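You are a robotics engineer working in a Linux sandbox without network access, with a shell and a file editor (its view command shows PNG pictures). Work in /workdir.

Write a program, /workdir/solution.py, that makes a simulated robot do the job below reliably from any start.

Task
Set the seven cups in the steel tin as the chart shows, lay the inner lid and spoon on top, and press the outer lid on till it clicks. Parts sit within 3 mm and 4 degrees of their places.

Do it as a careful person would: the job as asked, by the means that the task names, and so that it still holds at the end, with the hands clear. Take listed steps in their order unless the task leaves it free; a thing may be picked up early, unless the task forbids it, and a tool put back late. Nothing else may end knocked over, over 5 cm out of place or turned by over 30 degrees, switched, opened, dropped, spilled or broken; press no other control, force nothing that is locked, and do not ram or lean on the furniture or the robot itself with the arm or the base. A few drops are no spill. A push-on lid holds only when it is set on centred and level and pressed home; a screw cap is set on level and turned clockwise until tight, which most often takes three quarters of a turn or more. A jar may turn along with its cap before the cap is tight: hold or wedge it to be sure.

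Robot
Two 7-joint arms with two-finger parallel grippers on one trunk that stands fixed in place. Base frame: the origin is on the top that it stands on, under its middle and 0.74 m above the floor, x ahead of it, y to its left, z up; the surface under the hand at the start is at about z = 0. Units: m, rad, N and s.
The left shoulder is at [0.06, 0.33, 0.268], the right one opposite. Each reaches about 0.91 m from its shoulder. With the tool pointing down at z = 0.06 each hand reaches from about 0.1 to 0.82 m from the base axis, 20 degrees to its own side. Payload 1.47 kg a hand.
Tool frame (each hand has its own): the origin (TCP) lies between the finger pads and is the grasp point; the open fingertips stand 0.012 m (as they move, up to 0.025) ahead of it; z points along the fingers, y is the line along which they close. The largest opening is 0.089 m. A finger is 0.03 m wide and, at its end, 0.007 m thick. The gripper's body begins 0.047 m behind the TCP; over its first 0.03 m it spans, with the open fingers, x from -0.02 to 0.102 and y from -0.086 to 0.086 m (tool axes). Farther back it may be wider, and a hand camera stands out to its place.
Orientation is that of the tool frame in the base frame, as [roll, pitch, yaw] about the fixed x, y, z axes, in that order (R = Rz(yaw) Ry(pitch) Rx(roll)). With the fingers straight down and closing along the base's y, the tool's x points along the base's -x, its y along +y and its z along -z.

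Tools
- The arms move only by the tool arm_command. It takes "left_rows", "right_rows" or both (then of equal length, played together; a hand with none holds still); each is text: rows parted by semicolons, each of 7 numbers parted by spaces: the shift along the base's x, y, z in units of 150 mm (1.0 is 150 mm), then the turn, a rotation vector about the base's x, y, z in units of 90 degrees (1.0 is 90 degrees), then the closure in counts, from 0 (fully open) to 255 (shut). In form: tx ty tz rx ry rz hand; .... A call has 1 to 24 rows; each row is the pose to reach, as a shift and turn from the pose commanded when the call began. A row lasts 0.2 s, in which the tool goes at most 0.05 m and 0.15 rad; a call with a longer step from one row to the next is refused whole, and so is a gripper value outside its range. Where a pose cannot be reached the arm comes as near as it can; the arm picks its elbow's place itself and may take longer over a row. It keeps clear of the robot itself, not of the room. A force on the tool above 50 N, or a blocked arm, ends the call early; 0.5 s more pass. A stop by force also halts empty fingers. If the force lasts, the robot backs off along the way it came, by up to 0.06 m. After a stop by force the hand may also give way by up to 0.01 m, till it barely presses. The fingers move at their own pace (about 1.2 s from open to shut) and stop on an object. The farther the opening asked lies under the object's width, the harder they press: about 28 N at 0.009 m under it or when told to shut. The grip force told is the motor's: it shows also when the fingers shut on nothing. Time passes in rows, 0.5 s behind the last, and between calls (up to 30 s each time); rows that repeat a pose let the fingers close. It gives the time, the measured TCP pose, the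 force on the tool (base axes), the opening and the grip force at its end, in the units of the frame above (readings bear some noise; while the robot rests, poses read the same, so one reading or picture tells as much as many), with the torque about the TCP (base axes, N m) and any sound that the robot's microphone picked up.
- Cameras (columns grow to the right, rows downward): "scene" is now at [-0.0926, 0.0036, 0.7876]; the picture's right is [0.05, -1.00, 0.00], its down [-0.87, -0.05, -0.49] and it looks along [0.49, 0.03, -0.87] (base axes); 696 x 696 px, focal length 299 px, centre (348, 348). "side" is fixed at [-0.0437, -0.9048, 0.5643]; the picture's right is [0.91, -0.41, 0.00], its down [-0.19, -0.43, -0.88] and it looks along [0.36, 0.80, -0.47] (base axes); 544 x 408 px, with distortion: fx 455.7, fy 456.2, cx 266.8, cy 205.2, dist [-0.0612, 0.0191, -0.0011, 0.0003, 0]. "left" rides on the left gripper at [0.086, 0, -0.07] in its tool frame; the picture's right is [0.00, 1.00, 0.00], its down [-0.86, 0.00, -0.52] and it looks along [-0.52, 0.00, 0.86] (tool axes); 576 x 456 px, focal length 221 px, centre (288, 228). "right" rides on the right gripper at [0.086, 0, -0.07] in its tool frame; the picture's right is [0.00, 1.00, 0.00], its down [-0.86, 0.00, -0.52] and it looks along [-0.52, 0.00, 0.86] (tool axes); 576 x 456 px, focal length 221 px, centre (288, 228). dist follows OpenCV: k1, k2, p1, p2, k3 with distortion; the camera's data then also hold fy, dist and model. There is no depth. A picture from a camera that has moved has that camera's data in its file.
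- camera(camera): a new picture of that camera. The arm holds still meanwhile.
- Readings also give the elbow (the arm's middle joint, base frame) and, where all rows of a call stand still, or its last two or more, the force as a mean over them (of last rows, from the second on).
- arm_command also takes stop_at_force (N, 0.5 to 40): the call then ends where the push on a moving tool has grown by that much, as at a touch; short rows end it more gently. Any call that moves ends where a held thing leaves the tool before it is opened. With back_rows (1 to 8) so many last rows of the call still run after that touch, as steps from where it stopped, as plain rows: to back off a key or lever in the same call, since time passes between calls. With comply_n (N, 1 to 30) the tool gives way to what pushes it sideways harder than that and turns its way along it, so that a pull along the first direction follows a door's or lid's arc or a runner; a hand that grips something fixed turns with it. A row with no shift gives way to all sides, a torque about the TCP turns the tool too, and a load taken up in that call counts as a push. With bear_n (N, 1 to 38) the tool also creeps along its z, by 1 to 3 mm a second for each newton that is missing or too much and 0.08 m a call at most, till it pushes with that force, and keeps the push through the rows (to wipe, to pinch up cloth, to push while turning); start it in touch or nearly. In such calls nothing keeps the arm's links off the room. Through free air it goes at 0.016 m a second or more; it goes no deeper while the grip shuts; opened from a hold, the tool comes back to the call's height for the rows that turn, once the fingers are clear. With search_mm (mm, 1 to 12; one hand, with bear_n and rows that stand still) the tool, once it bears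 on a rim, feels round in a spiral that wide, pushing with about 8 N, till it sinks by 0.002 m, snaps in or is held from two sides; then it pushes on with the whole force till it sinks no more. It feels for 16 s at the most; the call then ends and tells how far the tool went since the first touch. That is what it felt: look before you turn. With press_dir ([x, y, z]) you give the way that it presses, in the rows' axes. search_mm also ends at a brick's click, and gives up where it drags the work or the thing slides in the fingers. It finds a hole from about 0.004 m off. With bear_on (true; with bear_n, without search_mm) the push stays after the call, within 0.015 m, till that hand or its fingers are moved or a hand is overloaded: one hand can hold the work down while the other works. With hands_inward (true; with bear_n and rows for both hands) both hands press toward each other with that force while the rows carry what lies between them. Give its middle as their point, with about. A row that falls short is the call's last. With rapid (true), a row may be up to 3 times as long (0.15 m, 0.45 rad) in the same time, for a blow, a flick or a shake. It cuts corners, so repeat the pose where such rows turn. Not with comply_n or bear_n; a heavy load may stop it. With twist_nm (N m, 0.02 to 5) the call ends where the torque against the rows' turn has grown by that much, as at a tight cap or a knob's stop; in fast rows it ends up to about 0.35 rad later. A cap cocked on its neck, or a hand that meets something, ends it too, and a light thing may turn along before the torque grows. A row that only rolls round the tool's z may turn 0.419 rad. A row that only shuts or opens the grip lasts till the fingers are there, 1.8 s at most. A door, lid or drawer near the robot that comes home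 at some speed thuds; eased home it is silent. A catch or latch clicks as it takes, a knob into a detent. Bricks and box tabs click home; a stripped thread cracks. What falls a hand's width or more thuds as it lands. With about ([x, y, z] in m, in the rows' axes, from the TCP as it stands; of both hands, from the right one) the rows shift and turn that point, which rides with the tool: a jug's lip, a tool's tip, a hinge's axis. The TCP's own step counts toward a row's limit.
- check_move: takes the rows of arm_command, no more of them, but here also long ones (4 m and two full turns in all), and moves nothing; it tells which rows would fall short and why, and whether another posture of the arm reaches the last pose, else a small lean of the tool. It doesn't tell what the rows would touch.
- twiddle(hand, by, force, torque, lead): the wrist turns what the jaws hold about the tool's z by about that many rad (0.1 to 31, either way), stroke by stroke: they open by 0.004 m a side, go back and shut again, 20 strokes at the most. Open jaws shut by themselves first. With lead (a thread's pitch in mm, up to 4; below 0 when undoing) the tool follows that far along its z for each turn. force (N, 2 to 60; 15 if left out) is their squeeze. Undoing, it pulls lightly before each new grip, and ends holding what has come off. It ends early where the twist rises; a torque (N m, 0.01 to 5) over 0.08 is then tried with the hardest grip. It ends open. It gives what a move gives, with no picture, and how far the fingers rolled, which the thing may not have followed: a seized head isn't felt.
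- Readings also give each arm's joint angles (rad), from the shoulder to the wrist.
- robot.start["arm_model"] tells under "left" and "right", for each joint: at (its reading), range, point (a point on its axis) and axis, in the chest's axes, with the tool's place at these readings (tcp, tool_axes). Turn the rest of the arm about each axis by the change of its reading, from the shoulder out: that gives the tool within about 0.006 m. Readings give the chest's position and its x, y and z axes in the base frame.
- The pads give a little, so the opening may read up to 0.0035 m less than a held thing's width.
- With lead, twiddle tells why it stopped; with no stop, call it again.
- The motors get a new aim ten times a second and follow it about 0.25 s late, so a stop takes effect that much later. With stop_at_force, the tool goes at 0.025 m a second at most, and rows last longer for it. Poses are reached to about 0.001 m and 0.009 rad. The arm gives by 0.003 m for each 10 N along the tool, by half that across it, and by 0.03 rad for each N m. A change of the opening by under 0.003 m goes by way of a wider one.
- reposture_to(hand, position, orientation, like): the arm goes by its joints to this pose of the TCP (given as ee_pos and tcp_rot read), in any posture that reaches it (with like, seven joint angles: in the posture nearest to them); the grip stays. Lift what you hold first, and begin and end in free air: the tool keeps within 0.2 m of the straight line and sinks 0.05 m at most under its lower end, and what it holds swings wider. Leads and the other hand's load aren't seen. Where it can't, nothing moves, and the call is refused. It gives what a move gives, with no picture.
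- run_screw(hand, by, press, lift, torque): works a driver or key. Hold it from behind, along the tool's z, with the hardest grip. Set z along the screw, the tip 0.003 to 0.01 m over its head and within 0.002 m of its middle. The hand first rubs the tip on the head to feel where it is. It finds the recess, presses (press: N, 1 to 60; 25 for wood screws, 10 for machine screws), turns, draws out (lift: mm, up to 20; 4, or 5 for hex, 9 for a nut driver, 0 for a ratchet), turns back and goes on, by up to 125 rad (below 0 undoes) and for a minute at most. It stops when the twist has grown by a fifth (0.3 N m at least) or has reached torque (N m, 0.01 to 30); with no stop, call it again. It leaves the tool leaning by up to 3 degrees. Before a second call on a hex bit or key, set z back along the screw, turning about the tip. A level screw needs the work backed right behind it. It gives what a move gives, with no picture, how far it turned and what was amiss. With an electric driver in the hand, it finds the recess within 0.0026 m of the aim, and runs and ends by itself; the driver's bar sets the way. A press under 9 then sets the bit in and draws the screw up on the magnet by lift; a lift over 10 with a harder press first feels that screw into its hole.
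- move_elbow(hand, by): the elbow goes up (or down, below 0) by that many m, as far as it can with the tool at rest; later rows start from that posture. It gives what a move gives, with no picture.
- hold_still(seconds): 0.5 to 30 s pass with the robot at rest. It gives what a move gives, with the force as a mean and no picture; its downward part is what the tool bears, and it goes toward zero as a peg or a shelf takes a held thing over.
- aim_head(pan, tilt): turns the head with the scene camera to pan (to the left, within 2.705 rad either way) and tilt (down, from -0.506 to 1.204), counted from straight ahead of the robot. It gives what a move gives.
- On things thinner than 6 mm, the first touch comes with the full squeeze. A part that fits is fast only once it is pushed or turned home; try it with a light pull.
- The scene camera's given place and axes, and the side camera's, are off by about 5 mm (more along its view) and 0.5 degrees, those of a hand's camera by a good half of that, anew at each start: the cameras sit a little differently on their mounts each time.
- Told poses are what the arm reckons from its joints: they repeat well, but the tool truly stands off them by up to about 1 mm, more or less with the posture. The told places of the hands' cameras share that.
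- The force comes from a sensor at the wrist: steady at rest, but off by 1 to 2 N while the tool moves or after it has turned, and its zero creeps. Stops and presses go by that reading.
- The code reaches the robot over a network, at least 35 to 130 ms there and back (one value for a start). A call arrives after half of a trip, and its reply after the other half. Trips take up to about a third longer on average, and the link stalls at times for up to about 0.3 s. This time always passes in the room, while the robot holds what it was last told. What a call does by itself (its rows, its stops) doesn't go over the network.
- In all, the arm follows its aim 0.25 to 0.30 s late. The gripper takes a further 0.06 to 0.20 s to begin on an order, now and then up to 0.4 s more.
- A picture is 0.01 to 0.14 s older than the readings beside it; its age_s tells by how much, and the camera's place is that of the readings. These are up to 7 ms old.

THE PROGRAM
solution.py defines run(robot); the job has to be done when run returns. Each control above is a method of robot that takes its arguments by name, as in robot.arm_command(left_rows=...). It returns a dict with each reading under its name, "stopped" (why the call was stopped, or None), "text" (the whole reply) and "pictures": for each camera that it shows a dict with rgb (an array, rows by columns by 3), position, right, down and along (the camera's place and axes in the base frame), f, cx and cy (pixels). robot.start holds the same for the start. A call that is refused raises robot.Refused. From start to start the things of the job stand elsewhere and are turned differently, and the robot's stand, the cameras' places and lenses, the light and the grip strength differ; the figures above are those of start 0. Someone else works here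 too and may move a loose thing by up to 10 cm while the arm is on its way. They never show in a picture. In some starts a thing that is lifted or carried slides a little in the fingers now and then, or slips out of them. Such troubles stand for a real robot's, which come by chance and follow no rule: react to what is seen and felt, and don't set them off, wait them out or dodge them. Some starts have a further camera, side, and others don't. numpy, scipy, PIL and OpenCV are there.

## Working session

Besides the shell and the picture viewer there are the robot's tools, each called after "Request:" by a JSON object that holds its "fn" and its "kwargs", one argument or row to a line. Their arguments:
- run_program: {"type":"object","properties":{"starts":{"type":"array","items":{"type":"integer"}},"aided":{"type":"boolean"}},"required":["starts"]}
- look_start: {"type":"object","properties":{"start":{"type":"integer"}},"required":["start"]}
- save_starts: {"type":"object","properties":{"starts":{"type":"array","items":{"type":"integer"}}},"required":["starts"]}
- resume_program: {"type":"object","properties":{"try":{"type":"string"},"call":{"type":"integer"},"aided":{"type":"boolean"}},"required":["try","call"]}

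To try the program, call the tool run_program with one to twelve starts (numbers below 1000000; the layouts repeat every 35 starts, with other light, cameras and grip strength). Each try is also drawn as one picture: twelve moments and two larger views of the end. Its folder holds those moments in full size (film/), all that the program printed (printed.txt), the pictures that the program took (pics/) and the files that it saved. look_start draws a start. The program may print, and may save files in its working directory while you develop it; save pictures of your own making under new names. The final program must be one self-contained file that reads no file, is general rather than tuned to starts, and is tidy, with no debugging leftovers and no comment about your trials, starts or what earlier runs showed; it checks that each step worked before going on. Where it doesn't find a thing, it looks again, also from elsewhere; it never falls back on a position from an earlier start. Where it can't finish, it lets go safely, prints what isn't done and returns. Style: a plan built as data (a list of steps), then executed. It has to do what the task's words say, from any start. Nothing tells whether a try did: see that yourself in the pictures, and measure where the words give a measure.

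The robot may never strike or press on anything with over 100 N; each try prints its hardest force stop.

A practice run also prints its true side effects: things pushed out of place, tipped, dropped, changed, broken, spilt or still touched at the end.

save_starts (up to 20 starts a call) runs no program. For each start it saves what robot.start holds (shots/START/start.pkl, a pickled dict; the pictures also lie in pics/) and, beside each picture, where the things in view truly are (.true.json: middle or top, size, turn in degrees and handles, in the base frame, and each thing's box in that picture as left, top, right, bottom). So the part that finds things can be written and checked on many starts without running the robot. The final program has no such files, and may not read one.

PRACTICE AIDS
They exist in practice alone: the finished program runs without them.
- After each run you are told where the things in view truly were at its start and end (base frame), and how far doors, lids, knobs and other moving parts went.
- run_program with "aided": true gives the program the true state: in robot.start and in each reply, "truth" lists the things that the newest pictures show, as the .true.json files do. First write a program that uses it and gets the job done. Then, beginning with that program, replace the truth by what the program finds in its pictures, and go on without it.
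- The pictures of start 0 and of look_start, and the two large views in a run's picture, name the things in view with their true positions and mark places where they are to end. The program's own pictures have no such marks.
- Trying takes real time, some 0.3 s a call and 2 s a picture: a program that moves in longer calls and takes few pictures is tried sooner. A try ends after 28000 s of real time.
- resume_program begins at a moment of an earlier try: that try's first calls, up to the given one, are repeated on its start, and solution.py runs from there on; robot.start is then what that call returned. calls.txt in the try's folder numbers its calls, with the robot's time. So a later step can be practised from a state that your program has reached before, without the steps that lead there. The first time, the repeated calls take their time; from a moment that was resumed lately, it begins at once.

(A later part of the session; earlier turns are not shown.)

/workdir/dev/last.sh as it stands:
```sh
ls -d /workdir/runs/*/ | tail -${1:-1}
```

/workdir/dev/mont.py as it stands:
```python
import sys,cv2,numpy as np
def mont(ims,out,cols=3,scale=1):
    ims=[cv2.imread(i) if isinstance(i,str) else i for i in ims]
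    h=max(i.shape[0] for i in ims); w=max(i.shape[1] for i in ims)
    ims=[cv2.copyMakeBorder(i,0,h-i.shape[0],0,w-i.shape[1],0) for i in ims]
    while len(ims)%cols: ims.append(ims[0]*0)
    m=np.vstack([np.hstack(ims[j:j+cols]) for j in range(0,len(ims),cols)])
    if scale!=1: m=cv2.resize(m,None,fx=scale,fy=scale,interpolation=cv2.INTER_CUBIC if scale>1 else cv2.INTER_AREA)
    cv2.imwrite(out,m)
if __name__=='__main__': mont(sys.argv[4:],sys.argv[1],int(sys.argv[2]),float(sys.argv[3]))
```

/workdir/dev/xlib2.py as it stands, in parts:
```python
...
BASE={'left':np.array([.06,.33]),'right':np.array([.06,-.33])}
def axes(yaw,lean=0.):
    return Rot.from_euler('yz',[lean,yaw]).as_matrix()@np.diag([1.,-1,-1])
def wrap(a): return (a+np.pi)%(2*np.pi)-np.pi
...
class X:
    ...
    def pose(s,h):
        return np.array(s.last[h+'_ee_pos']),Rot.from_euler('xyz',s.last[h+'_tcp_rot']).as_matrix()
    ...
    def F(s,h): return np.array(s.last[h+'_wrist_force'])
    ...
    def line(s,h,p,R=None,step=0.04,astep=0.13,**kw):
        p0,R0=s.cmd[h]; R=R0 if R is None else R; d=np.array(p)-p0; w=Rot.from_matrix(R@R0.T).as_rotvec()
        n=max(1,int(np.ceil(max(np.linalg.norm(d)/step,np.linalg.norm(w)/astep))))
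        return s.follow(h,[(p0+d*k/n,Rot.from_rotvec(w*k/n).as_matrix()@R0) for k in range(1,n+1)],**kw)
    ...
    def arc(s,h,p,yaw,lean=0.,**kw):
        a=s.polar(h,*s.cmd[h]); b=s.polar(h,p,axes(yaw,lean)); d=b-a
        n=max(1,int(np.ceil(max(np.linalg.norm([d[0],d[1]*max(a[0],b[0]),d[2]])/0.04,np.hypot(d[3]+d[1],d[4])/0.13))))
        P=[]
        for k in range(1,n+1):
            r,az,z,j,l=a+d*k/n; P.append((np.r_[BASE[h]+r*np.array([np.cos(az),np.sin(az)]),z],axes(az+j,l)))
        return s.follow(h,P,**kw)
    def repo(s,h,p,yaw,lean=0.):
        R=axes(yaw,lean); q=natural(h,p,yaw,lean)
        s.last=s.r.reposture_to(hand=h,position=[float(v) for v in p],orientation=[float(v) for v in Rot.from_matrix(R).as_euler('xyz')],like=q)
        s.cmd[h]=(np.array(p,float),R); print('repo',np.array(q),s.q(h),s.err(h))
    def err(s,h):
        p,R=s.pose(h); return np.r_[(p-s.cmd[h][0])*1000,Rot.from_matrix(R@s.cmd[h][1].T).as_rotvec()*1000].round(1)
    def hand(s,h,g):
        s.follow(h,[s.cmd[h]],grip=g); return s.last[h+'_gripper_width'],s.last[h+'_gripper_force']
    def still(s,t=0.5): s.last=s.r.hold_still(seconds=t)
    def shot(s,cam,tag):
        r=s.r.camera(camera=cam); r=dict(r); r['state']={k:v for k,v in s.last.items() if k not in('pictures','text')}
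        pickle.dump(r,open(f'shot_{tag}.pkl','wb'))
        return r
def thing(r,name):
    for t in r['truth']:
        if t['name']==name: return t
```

Request:
{"fn": "run_program", "kwargs": {
  "starts": [0],
  "aided": true
}}

```text
start 0: the program ran to its end; ended at 115 s after 75 calls; force stops 0; side effects: none; picture: runs/006_start0/film.png
truly, at the start (base frame, m): steel spice tin middle [0.206, -0.064, 0.032], turned -94.0 degrees; turmeric cup middle [0.383, -0.373, 0.018], turned 72.0 degrees; chili cup middle [0.27, -0.463, 0.018], turned 83.0 degrees; coriander cup middle [0.387, -0.115, 0.018], turned -74.0 degrees; mustard seed cup middle [0.395, -0.282, 0.018], turned -111.0 degrees; cardamom cup middle [0.252, -0.282, 0.018], turned -81.0 degrees; cumin cup middle [0.391, -0.485, 0.018], turned 17.0 degrees; salt cup middle [0.126, -0.221, 0.018], turned -51.0 degrees; inner lid middle [0.405, 0.454, 0.01], turned -62.0 degrees; brass spoon middle [0.403, 0.152, 0.007], turned -80.0 degrees; outer lid middle [0.233, 0.213, 0.018], turned -88.0 degrees; spice chart middle [0.596, -0.324, 0.133], turned -85.0 degrees; leaflet middle [0.609, 0.055, 0.133], turned -90.0 degrees
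truly, at the end (base frame, m): steel spice tin middle [0.206, -0.064, 0.032], turned -94.0 degrees; turmeric cup middle [0.383, -0.373, 0.018], turned 72.0 degrees; chili cup middle [0.27, -0.463, 0.018], turned 83.0 degrees; coriander cup middle [0.387, -0.115, 0.018], turned -74.0 degrees; mustard seed cup middle [0.395, -0.282, 0.018], turned -111.0 degrees; cardamom cup middle [0.252, -0.282, 0.018], turned -81.0 degrees; cumin cup middle [0.391, -0.485, 0.018], turned 17.0 degrees; salt cup middle [0.126, -0.221, 0.018], turned -51.0 degrees; inner lid middle [0.405, 0.454, 0.01], turned -62.0 degrees; brass spoon middle [0.403, 0.152, 0.007], turned -80.0 degrees; outer lid middle [0.233, 0.213, 0.018], turned -88.0 degrees; leaflet middle [0.609, 0.055, 0.133], turned -90.0 degrees; spice chart middle [0.596, -0.324, 0.133], turned -85.0 degrees
.29   3.131  0.29   0.665 -1.19 ] [ 0.   -0.64  0.    3.14  0.    0.65 -1.  ] [ 0.1 -0.4  0.   4.7  3.6 -5. ] [ 0.1 -0.4  0.   4.7  3.6  3. ]
[0.24, -0.33, 0.08] [ 0.504 -1.14  -0.796  3.156 -0.798  1.133  0.513] [ 0.   -0.98  0.    3.21  0.    0.92  0.  ] [ 0.7 -0.3 -0.6  3.6  2.  -1. ] [ 0.6 -0.4 -0.7  1.6  3.   2. ]
[0.18, -0.33, 0.06] [ 0.752 -0.784 -0.946  3.019 -0.59   1.243  0.487] [ 0.   -0.54  0.    3.05  0.    1.08  0.  ] [ 0.1  0.2  0.3 -3.2 -3.  -0.4] [ 0.   0.2  0.3 -3.2 -3.  -0.4]
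[0.36, -0.4, 0.2] [ 0.431 -0.649 -0.593  2.602 -0.382  1.131  1.609] [-0.23 -0.54  0.    2.62  0.    1.06  1.27] [ 0.2  0.   0.2 -2.9 -1.8 -3. ] [ 0.4  0.   0.3  0.  -0.6 -1. ]
[0.3, 0.1, 0.2] [ 1.176  0.101 -0.119  2.004  0.016  1.038  1.051] [1.06 0.1  0.   2.   0.   1.04 1.06] [-0.1 -0.3 -0.1 -0.6  2.  -3. ] [-0.3 -0.3 -0.3 -0.6  2.   0. ]
[0.36, -0.4, 0.3] [ 0.658 -0.778 -0.627  2.34  -0.426  1.484  0.223] [-0.23 -0.59  0.    2.36  0.    1.37 -0.23] [-0.1  0.1  0.  -0.6  0.  -2. ] [-0.1  0.2 -0.1 -1.6  2.  -2. ]
repo [-0.2292 -0.5887  0.      2.3645  0.      1.3659 -0.2292] [-0.222 -0.586 -0.003  2.363 -0.005  1.368 -0.227] [ 0.1  0.3  0.1 -1.6  3.   3. ]
0 (0.0888, 0.1) 0.0123 [0.7 0.4 0.4] 0.0123 [0.4 0.2 0.5] stopped in row 12 (left hand): the force on the tool changed by as much as was asked; the commanded pose now lies on the row's line, as far along as the tool got
60 (0.068, 0.0) 0.0191 [-0.1 -0.3  1.2] 0.0191 [-0.1 -0.1  0.3] stopped in row 9 (left hand): the force on the tool changed by as much as was asked; the commanded pose now lies on the row's line, as far along as the tool got
100 (0.054, 0.0) 0.0222 [-0.6 -0.3  1.5] 0.0222 [-0.5 -0.5  1.3] stopped in row 7 (left hand): the force on the tool changed by as much as was asked; the commanded pose now lies on the row's line, as far along as the tool got
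150 (0.0368, 0.0) 0.0245 [0.3 0.1 0.7] 0.0246 [0.1 0.  0.5] stopped in row 6 (left hand): the force on the tool changed by as much as was asked; the commanded pose now lies on the row's line, as far along as the tool got
200 (0.0188, 0.0) 0.0253 [0.1 0.2 1.5] 0.0253 [0.2 0.1 1.4] stopped in row 5 (left hand): the force on the tool changed by as much as was asked; the commanded pose now lies on the row's line, as far along as the tool got
255 (0.0, 23.0) 0.0244 [0.2 0.2 0.5] 0.0244 [0.1 0.1 0.1] stopped in row 6 (left hand): the force on the tool changed by as much as was asked; the commanded pose now lies on the row's line, as far along as the tool got
```

```bash
cd $(/workdir/dev/last.sh); head -12 printed.txt | cut -c1-250; ls pics | grep png | tr '\n' ' '; python3 /workdir/dev/mont.py /workdir/view/a.png 3 1.15 $(ls pics/*.png | tail -6)
```

```text
repo [-0.2292 -0.5887  0.      2.3645  0.      1.3659 -1.7292] [-0.185 -0.585 -0.035  2.361 -0.017  1.368 -1.71 ] [ 0.   0.3 -0.4  2.2  3.4  1. ]
5.8
repo [ 0.0935 -0.5405  0.      2.3317  0.      1.3504 -1.4065] [ 0.089 -0.543  0.     2.335  0.005  1.347 -1.412] [-0.2  0.1 -0.5 -4.9 -1.9  1. ]
7.7
[0.25, -0.1, 0.15] [ 0.105 -0.668  0.763  2.717  0.534  1.012 -0.457] [ 0.88 -0.5   0.    2.74  0.    0.9  -0.02] [-0.5 -0.2 -1.   1.   1.2  2. ] [-0.2 -0.2 -0.7  2.2  2.8  4. ]
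[0.45, -0.1, 0.15] [-0.04   0.051  0.576  2.229 -0.033  0.871 -1.948] [ 0.53  0.04  0.    2.23  0.    0.87 -1.97] [ 0.  -0.6  0.2  2.1  3.4 -4. ] [ 0.2 -0.7  0.2  3.3  0.1  3. ]
[0.29, -0.33, 0.1] [-0.393 -0.757  0.49   3.012  0.438  0.871 -0.314] [ 0.   -0.7   0.    3.03  0.    0.81  0.  ] [-0.4 -0.4 -0.3  1.6 -3.  -4. ] [-0.2 -0.1 -0.2  0.4 -1.   0. ]
[0.27, -0.33, 0.06] [-0.188 -0.651  0.29   3.131  0.29   0.665 -1.19 ] [ 0.   -0.64  0.    3.14  0.    0.65 -1.  ] [ 0.1 -0.4  0.   4.7  3.6 -5. ] [ 0.1 -0.4  0.   4.7  3.6  3. ]
[0.24, -0.33, 0.08] [ 0.504 -1.14  -0.796  3.156 -0.798  1.133  0.513] [ 0.   -0.98  0.    3.21  0.    0.92  0.  ] [ 0.7 -0.3 -0.6  3.6  2.  -1. ] [ 0.6 -0.4 -0.7  1.6  3.   2. ]
[0.18, -0.33, 0.06] [ 0.752 -0.784 -0.946  3.019 -0.59   1.243  0.487] [ 0.   -0.54  0.    3.05  0.    1.08  0.  ] [ 0.1  0.2  0.3 -3.2 -3.  -0.4] [ 0.   0.2  0.3 -3.2 -3.  -0.4]
[0.36, -0.4, 0.2] [ 0.431 -0.649 -0.593  2.602 -0.382  1.131  1.609] [-0.23 -0.54  0.    2.62  0.    1.06  1.27] [ 0.2  0.   0.2 -2.9 -1.8 -3. ] [ 0.4  0.   0.3  0.  -0.6 -1. ]
[0.3, 0.1, 0.2] [ 1.176  0.101 -0.119  2.004  0.016  1.038  1.051] [1.06 0.1  0.   2.   0.   1.04 1.06] [-0.1 -0.3 -0.1 -0.6  2.  -3. ] [-0.3 -0.3 -0.3 -0.6  2.   0. ]
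000_left.png 000_right.png 000_scene.png 000_side.png 080_right.png 082_right.png 084_right.png 089_right.png 092_right.png 093_side.png 
```

View /workdir/view/a.png

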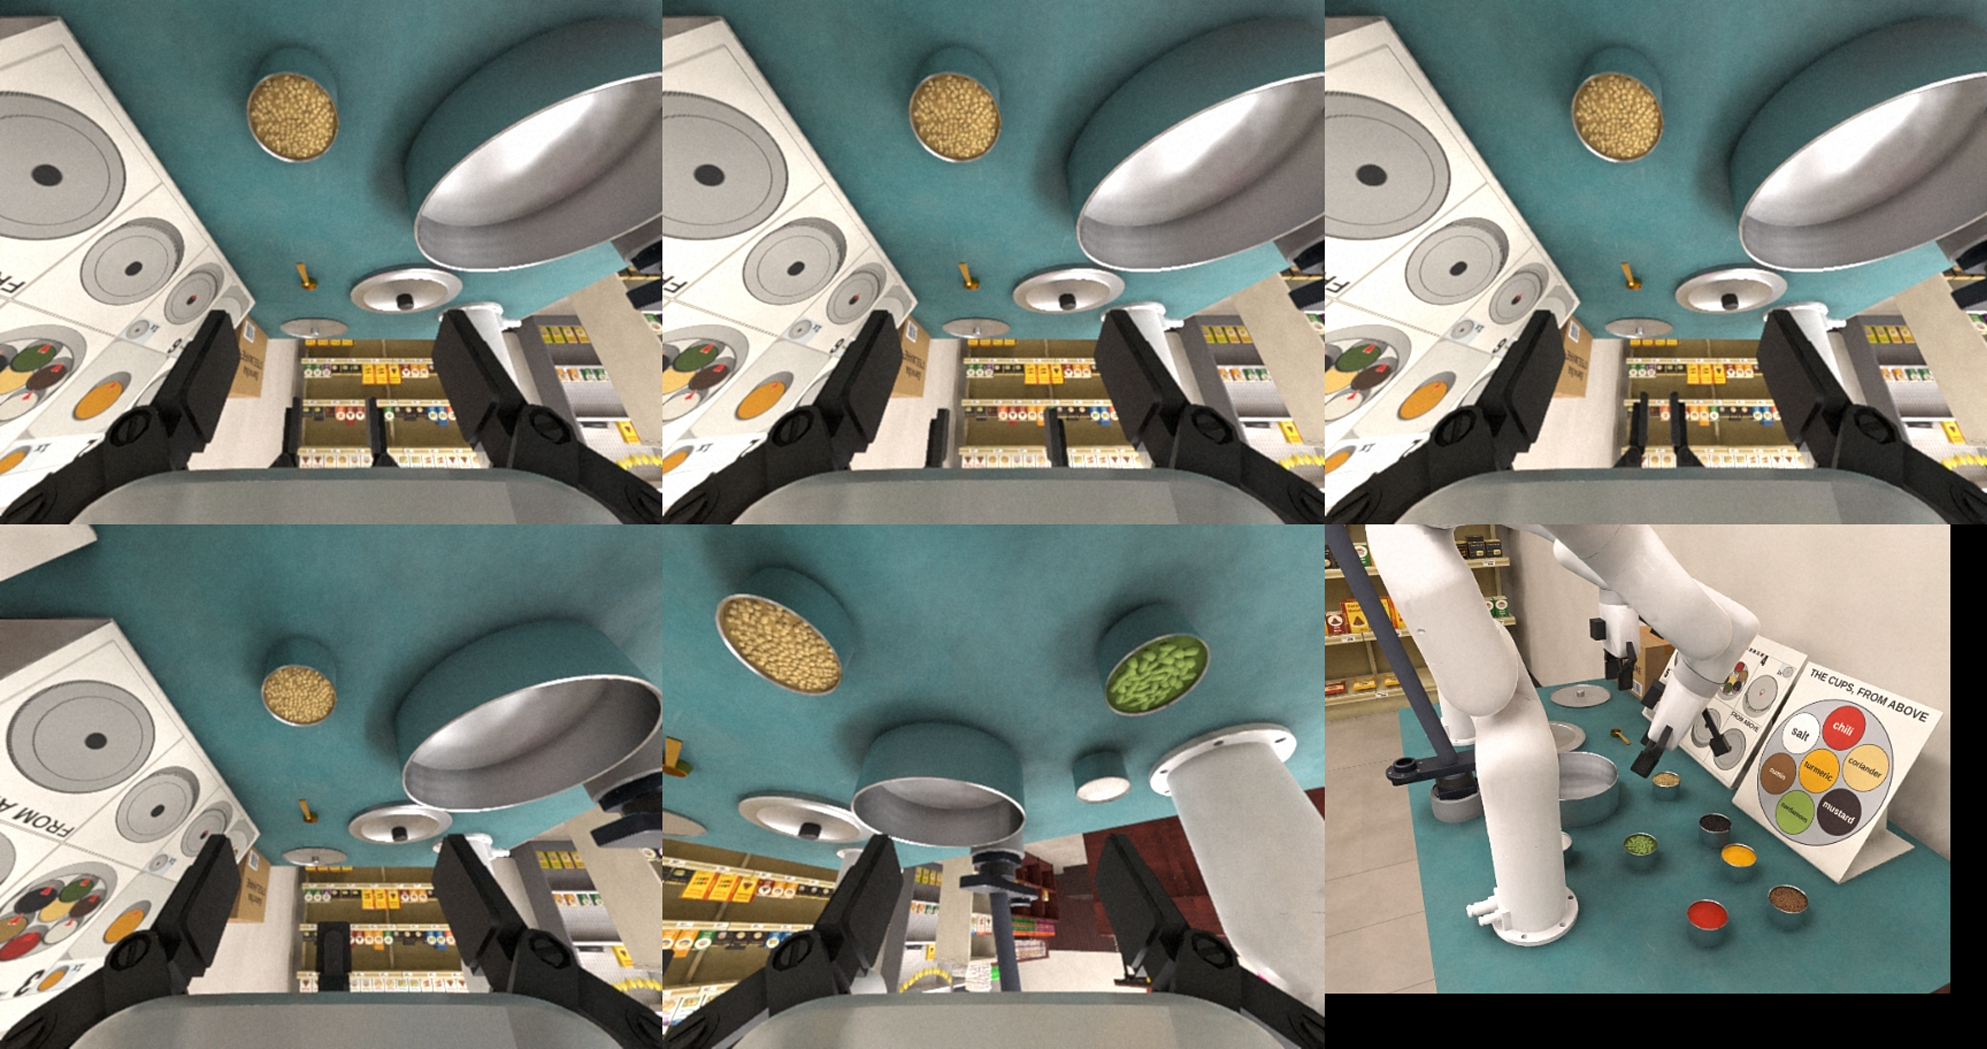

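```bash
cd /workdir; cat > dev/leaf.py <<'E'
import cv2,numpy as np,json
from scipy.optimize import minimize
def load(n):
    j=json.load(open(f'runs/004_start0/pics/{n:03d}_left.json')); j['im']=cv2.imread(f'runs/004_start0/pics/{n:03d}_left.png'); return j
def rect(j,u0,u1,v0,v1,s,x0=0.5125,lean=np.radians(35)):
    u,v=np.meshgrid(np.arange(u0,u1,1/s),np.arange(v1,v0,-1/s))
    P=np.stack([x0+v/1000*np.sin(lean),0.055-u/1000,v/1000*np.cos(lean)],-1)-j['position']
    z=P@np.array(j['along']); 
    return cv2.remap(j['im'],(j['cx']-.5+j['f']*(P@np.array(j['right']))/z).astype('f'),(j['cy']-.5+j['f']*(P@np.array(j['down']))/z).astype('f'),cv2.INTER_CUBIC)
if __name__=='__main__':
    a=rect(load(7),-215,-100,0,135,6); b=rect(load(20),-110,5,130,265,6); c=rect(load(18),-8,107,130,265,6); d=rect(load(22),-215,-100,130,265,6); e=rect(load(16),95,210,130,265,6); f=rect(load(9),-110,5,0,135,6)
    cv2.imwrite('view/a.png',np.vstack([np.hstack([d,b,c]),np.hstack([e,a,f])]))
    for n,i in zip('523146',(a,b,c,d,e,f)): cv2.imwrite(f'view/panel{n}.png',i)
E
python3 dev/leaf.py
```

```text
(no output)
```

View /workdir/view/a.png

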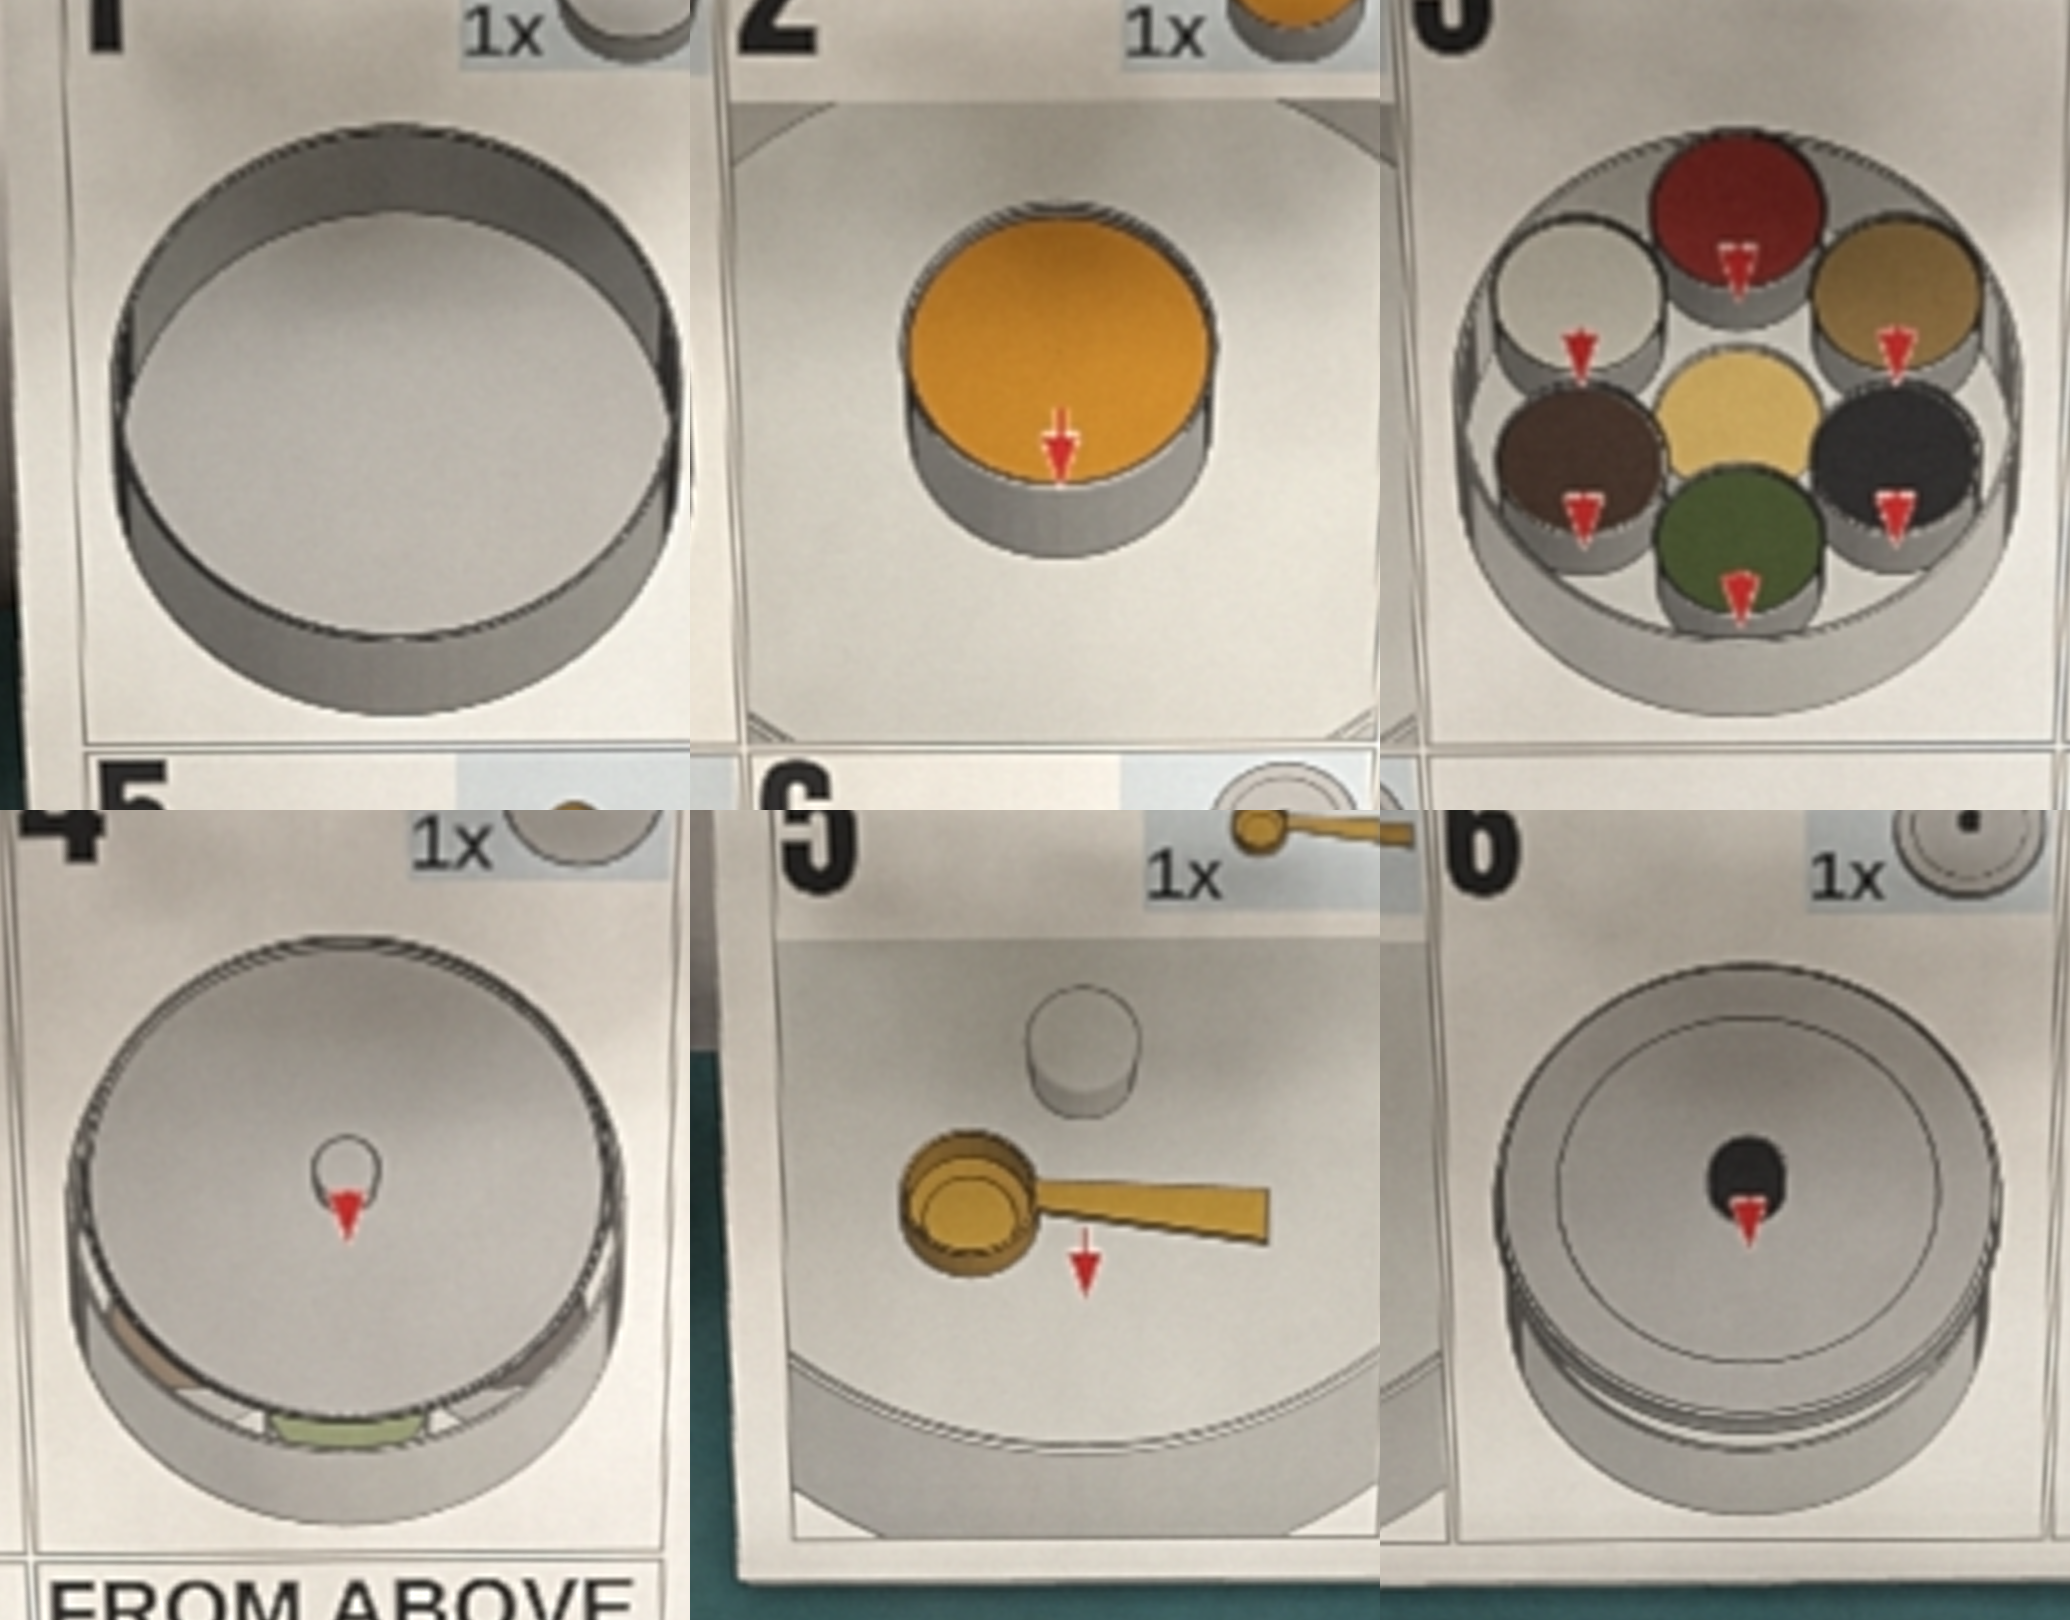

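```bash
cd /workdir; cat > dev/leaf2.py <<'E'
import sys; sys.path.insert(0,'dev')
from leaf import *
from scipy.ndimage import map_coordinates, gaussian_filter
def fitline(g,p,q,w=5):
    p,q=np.array(p,float),np.array(q,float); d=(q-p)/np.linalg.norm(q-p); n=np.array([-d[1],d[0]]); pts=[]
    for t in np.linspace(.03,.97,60):
        c=p+(q-p)*t; o=np.arange(-w,w+.1,.25); v=map_coordinates(g,[c[1]+o*n[1],c[0]+o*n[0]],order=1); pts.append(c+o[v.argmin()]*n)
    vx,vy,x,y=cv2.fitLine(np.array(pts,'f'),cv2.DIST_L1,0,.01,.01).ravel(); return np.cross([x,y,1],[x+vx,y+vy,1])
ims={}
for name,n,box in (('5',7,(-215,-100,0,150)),('2',20,(-110,5,130,280)),('3',18,(-8,112,130,280)),('1',22,(-215,-95,130,280)),('4',16,(90,215,130,280))):
    ims[name]=rect(load(n),*box,6)
cv2.imwrite('view/a.png',np.hstack([ims[k] for k in '523']))
import pickle; pickle.dump(ims,open('view/panels.pkl','wb'))
E
python3 dev/leaf2.py
```

```text
(no output)
```

View /workdir/view/a.png

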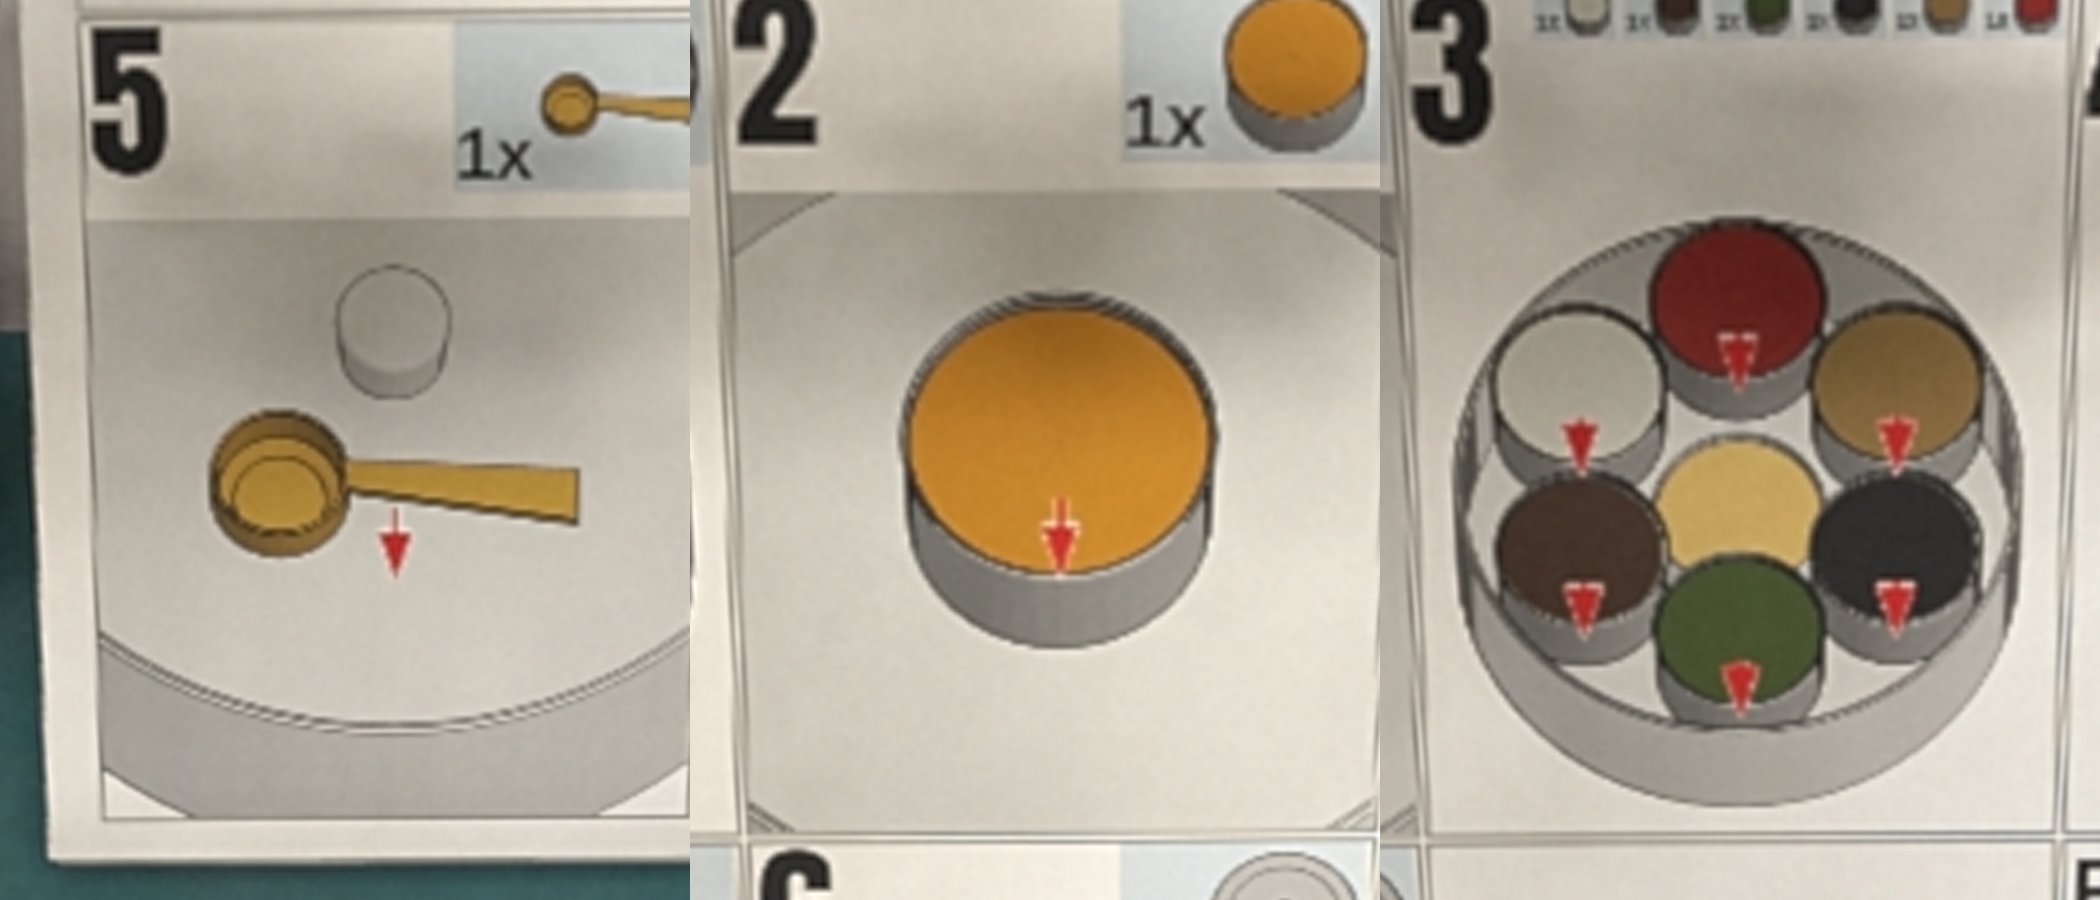

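```bash
cd /workdir; cat > dev/leaf3.py <<'E'
import sys; sys.path.insert(0,'dev')
from leaf import *
from scipy.ndimage import map_coordinates, gaussian_filter
def fitline(g,p,q,w=7,edge=False):
    p,q=np.array(p,float),np.array(q,float); d=(q-p)/np.linalg.norm(q-p); n=np.array([-d[1],d[0]]); pts=[]
    for t in np.linspace(.03,.97,60):
        c=p+(q-p)*t; o=np.arange(-w,w+.1,.25); v=map_coordinates(g,[c[1]+o*n[1],c[0]+o*n[0]],order=1); pts.append(c+o[v.argmin()]*n)
    vx,vy,x,y=cv2.fitLine(np.array(pts,'f'),cv2.DIST_L1,0,.01,.01).ravel(); return np.cross([x,y,1],[x+vx,y+vy,1])
out=[]
for name,n,box,c in (('5',7,(-215,-90,0,150),[(80,19),(699,25),(686,818),(104,818)]),('2',20,(-110,15,130,300),[(30,60),(708,65),(684,950),(58,951)]),('3',18,(-8,117,130,300),[(20,60),(700,65),(678,948),(47,952)])):
    im=rect(load(n),*box,6); g=gaussian_filter(im.mean(2),1.5)
    if name!='5':
        cv2.imwrite(f'view/p{name}.png',im)
        prof=g[20:140,300:420].mean(1); y=20+prof.argmin(); 
    L=[fitline(g,c[i],c[(i+1)%4],w=4 if i else 4) for i in range(4)]
    C=np.array([np.cross(L[i-1],L[i]) for i in range(4)]); C=C[:,:2]/C[:,2:]; print(C)
    out.append(im)
cv2.imwrite('view/a.png',np.hstack([cv2.copyMakeBorder(o,0,1020-o.shape[0],0,0,0) for o in out])[:200])
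E
python3 dev/leaf3.py
```

```text
[[ 78.42617     14.98425394]
 [703.21230312  21.04076665]
 [689.57597283 816.        ]
 [104.05710863 816.        ]]
[[ 30.04806826  63.97879521]
 [704.31046039  68.97382681]
 [683.88910475 949.21486553]
 [ 58.71116758 953.33597439]]
[[ 16.78353536  63.9757927 ]
 [702.70031376  69.02068371]
 [675.47718931 951.81809314]
 [ 47.90523549 954.95901722]]
```

View /workdir/view/a.png

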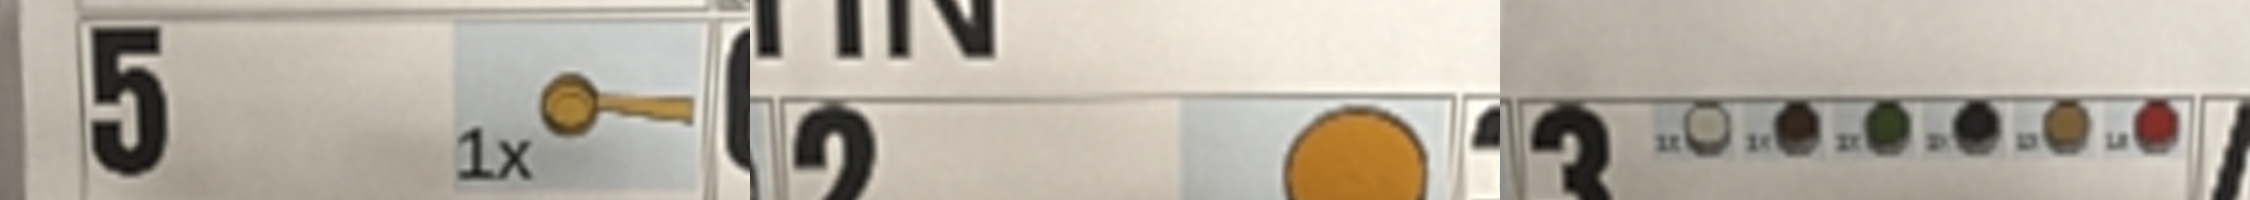

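```bash
cd /workdir; python3 - <<'E'
s=open('dev/leaf3.py').read()
s=s.replace("[(80,19),(699,25),","[(82,19),(708,21),").replace("[(30,60),(708,65),","[(33,100),(703,96),").replace("[(20,60),(700,65),","[(19,100),(693,97),")
s=s.replace("out.append(im)","H=cv2.getPerspectiveTransform(C.astype('f'),np.float32([(10,10),(670,10),(670,868),(10,868)])); o=cv2.warpPerspective(im,H,(680,880),flags=cv2.INTER_CUBIC); out.append(o); cv2.imwrite(f'view/p{name}.png',o)")
s=s.replace("np.hstack([cv2.copyMakeBorder(o,0,1020-o.shape[0],0,0,0) for o in out])[:200]","np.hstack(out)")
s+='''
from scipy.signal import find_peaks
def prof(im,x=None,y=None,a=0,b=None,w=4):
    g=gaussian_filter(im.mean(2),1.2); v=g[:,x-w:x+w+1].mean(1) if x else g[y-w:y+w+1].mean(0)
    k=find_peaks(-v,prominence=4)[0]; return [int(i) for i in k]
print('p5 x340',prof(out[0],x=340)); print('p2 x340',prof(out[1],x=340)); print('p3 x340',prof(out[2],x=340))
'''
open('dev/leaf3.py','w').write(s)
E
python3 dev/leaf3.py
```

```text
[[ 78.48000976  14.6420433 ]
 [708.35538905  20.69382389]
 [687.42691807 816.        ]
 [103.9506263  816.        ]]
[[ 31.21562307 101.21288089]
 [703.01459594  94.84159569]
 [684.0285437  949.21394637]
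 [ 58.6672805  953.33626369]]
[[ 18.11095631 101.00306609]
 [692.68366024  98.0026092 ]
 [676.31733696 951.8138883 ]
 [ 48.02729515 954.95840633]]
p5 x340 [5, 264, 383, 400, 473, 509, 528, 566, 763, 775, 869]
p2 x340 [9, 260, 319, 525, 554, 610, 670, 869]
p3 x340 [10, 47, 203, 245, 364, 432, 455, 474, 580, 715, 752, 763, 836, 853, 867, 877]
```

View /workdir/view/a.png

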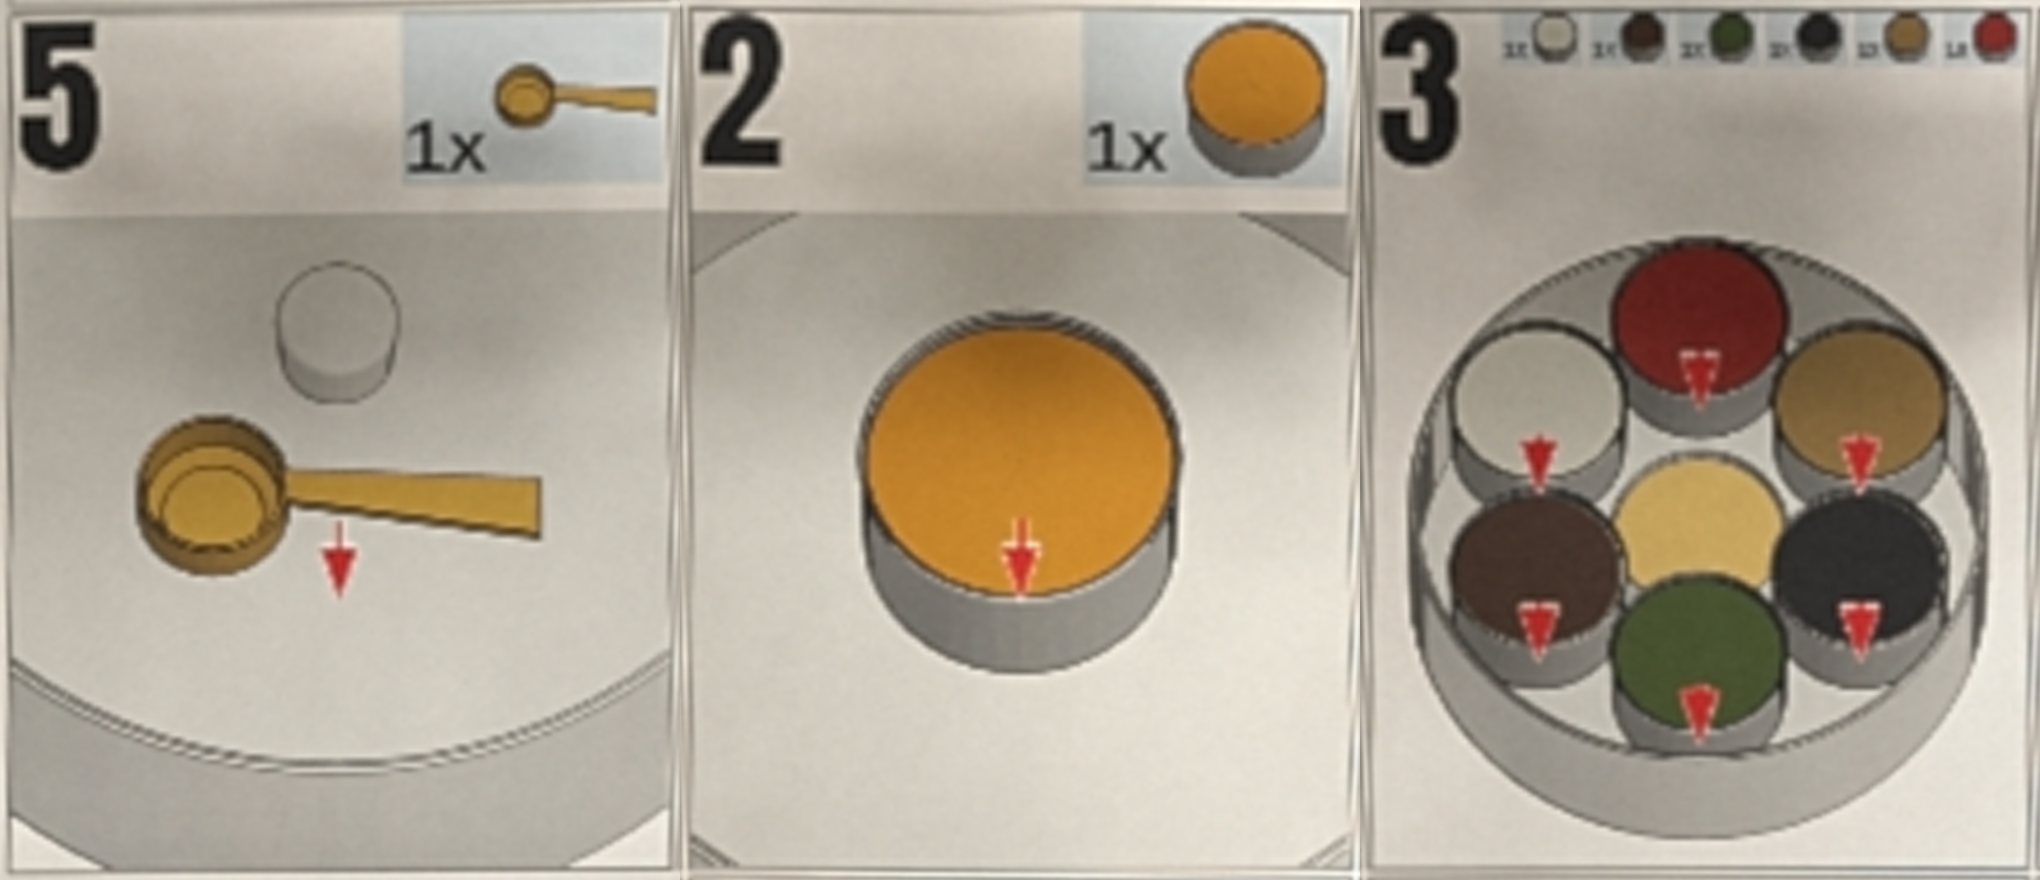

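```bash
cd /workdir; cat > dev/e4.py <<'E'
def cnt(w): return int(np.clip(round(255*(1-w/0.0888)),0,255))
def tr(x,name):
    t=thing(x.r.camera(camera='scene'),name); print('   truth',name,t['centre'],t['yaw'],t['tilt'],t['foot_top_z']); return np.array(t['centre'])
def run(robot):
    x=X(robot); S=robot.start; T={t['name']:t for t in S['truth']}
    tin=np.array(T['steel spice tin']['centre'][:2])
    x.repo('right',[0.36,-0.40,0.3],0.5); x.repo('left',[0.33,0.45,0.3],0)
    h='right'
    for i,(yaw,z,off) in enumerate([(0,.15,.03),(1.2,.15,.03),(2.4,.15,.03),(-0.9,.15,.03),(0,.26,0.0),(0,.10,.06)]):
        x.arc(h,[*(tin-off*np.array([np.cos(yaw),np.sin(yaw)])),z],yaw); x.shot(h,f'cal{i}')
    x.arc(h,[.3,-.15,.16],0)
    slots={'turmeric':None,'chili':0,'coriander':-60,'mustard seed':-120,'cardamom':180,'cumin':120,'salt':60}
    yaws={'turmeric':0,'chili':0,'coriander':1.57,'mustard seed':0,'cardamom':0,'cumin':0,'salt':0}
    for n,a in slots.items():
        p=np.array(T[n+' cup']['centre'][:2]); k=n[:4]; h='right'
        if n=='salt':
            x.arc(h,[.3,-.25,.16],0); x.repo(h,[.3,-.25,.16],0)
            yaw=0.25; lean=0.5; zt=axes(yaw,lean)[:,2]; g=np.r_[p,0.027]-zt*0.0
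            x.hand(h,cnt(.078)); x.arc(h,g-zt*0.12,yaw,lean); print('lean',x.q(h),x.err(h)); x.shot(h,'lean0')
            x.line(h,g-zt*0.06);x.shot(h,'lean1'); x.line(h,g-zt*.008,step=.01); print(x.q(h),x.err(h)); print(x.hand(h,255)); x.shot(h,'lean2')
            g=g-zt*.008; x.line(h,g+[0,0,.02],step=.01); x.shot(h,'lean3'); tr(x,'salt cup')
            q=np.array([0.31,-0.30]); x.line(h,g+np.r_[q-p,.02]); x.line(h,g+np.r_[q-p,0.004],step=.01);x.line(h,g+np.r_[q-p,-0.003],step=.002,stop_at_force=3); x.hand(h,cnt(.078)); x.line(h,x.cmd[h][0]+[0,0,.1])
            p=tr(x,'salt cup')[:2]; x.arc(h,[*p,.15],0); x.repo(h,[*p,.15],0)
        x.grip[h]=cnt(.075)
        x.arc(h,[*p,0.14],yaws[n]); x.shot(h,k+'_a')
        x.line(h,[*p,0.075]); x.shot(h,k+'_b')
        x.line(h,[*p,0.0496],step=0.01); print(n,'err',x.err(h),x.hand(h,255),x.F(h)); x.shot(h,k+'_c')
        x.line(h,[*p,0.125],step=0.02); x.still(); print('  lifted',x.F(h),x.last[h+'_gripper_width'])
        s=tin+(0 if a is None else 0.0595*np.array([np.cos(np.radians(a)),np.sin(np.radians(a))]))
        yaw=0.8 if a is None else np.radians(a)
        az=np.arctan2(*(s-BASE[h])[::-1])
        if abs(wrap(yaw+np.pi-az))<2.2: yaw+=np.pi
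        x.arc(h,[*s,0.125],yaw,step=None) if False else x.arc(h,[*s,0.125],yaw)
        x.shot(h,k+'_d'); print('  hover',x.err(h),x.q(h)); tr(x,n+' cup')
        x.line(h,[*s,0.095],step=0.015); x.shot(h,k+'_e')
        x.line(h,[*s,0.048],step=0.004,stop_at_force=3); print('  down',x.pose(h)[0],x.F(h),x.last['stopped']); tr(x,n+' cup')
        x.line(h,x.cmd[h][0]+[0,0,.001]); x.hand(h,cnt(.063)); print('  ',x.last[h+'_gripper_width'],[l for l in x.last['text'].split('\n') if 'sound' in l.lower() or 'hear' in l])
        x.line(h,[*s,0.14],step=0.02); x.shot(h,k+'_f'); tr(x,n+' cup')
    x.arc(h,[*(tin-[.03,0]),0.14],0); x.shot(h,'full'); x.arc(h,[0.3,-0.5,0.25],0)
    print([(t['name'],t['centre'],t['tilt']) for t in robot.camera(camera='scene')['truth'] if 'cup' in t['name'] or 'tin' in t['name']])
E
cat dev/xlib2.py dev/e4.py > solution.py
```

```text
(no output)
```

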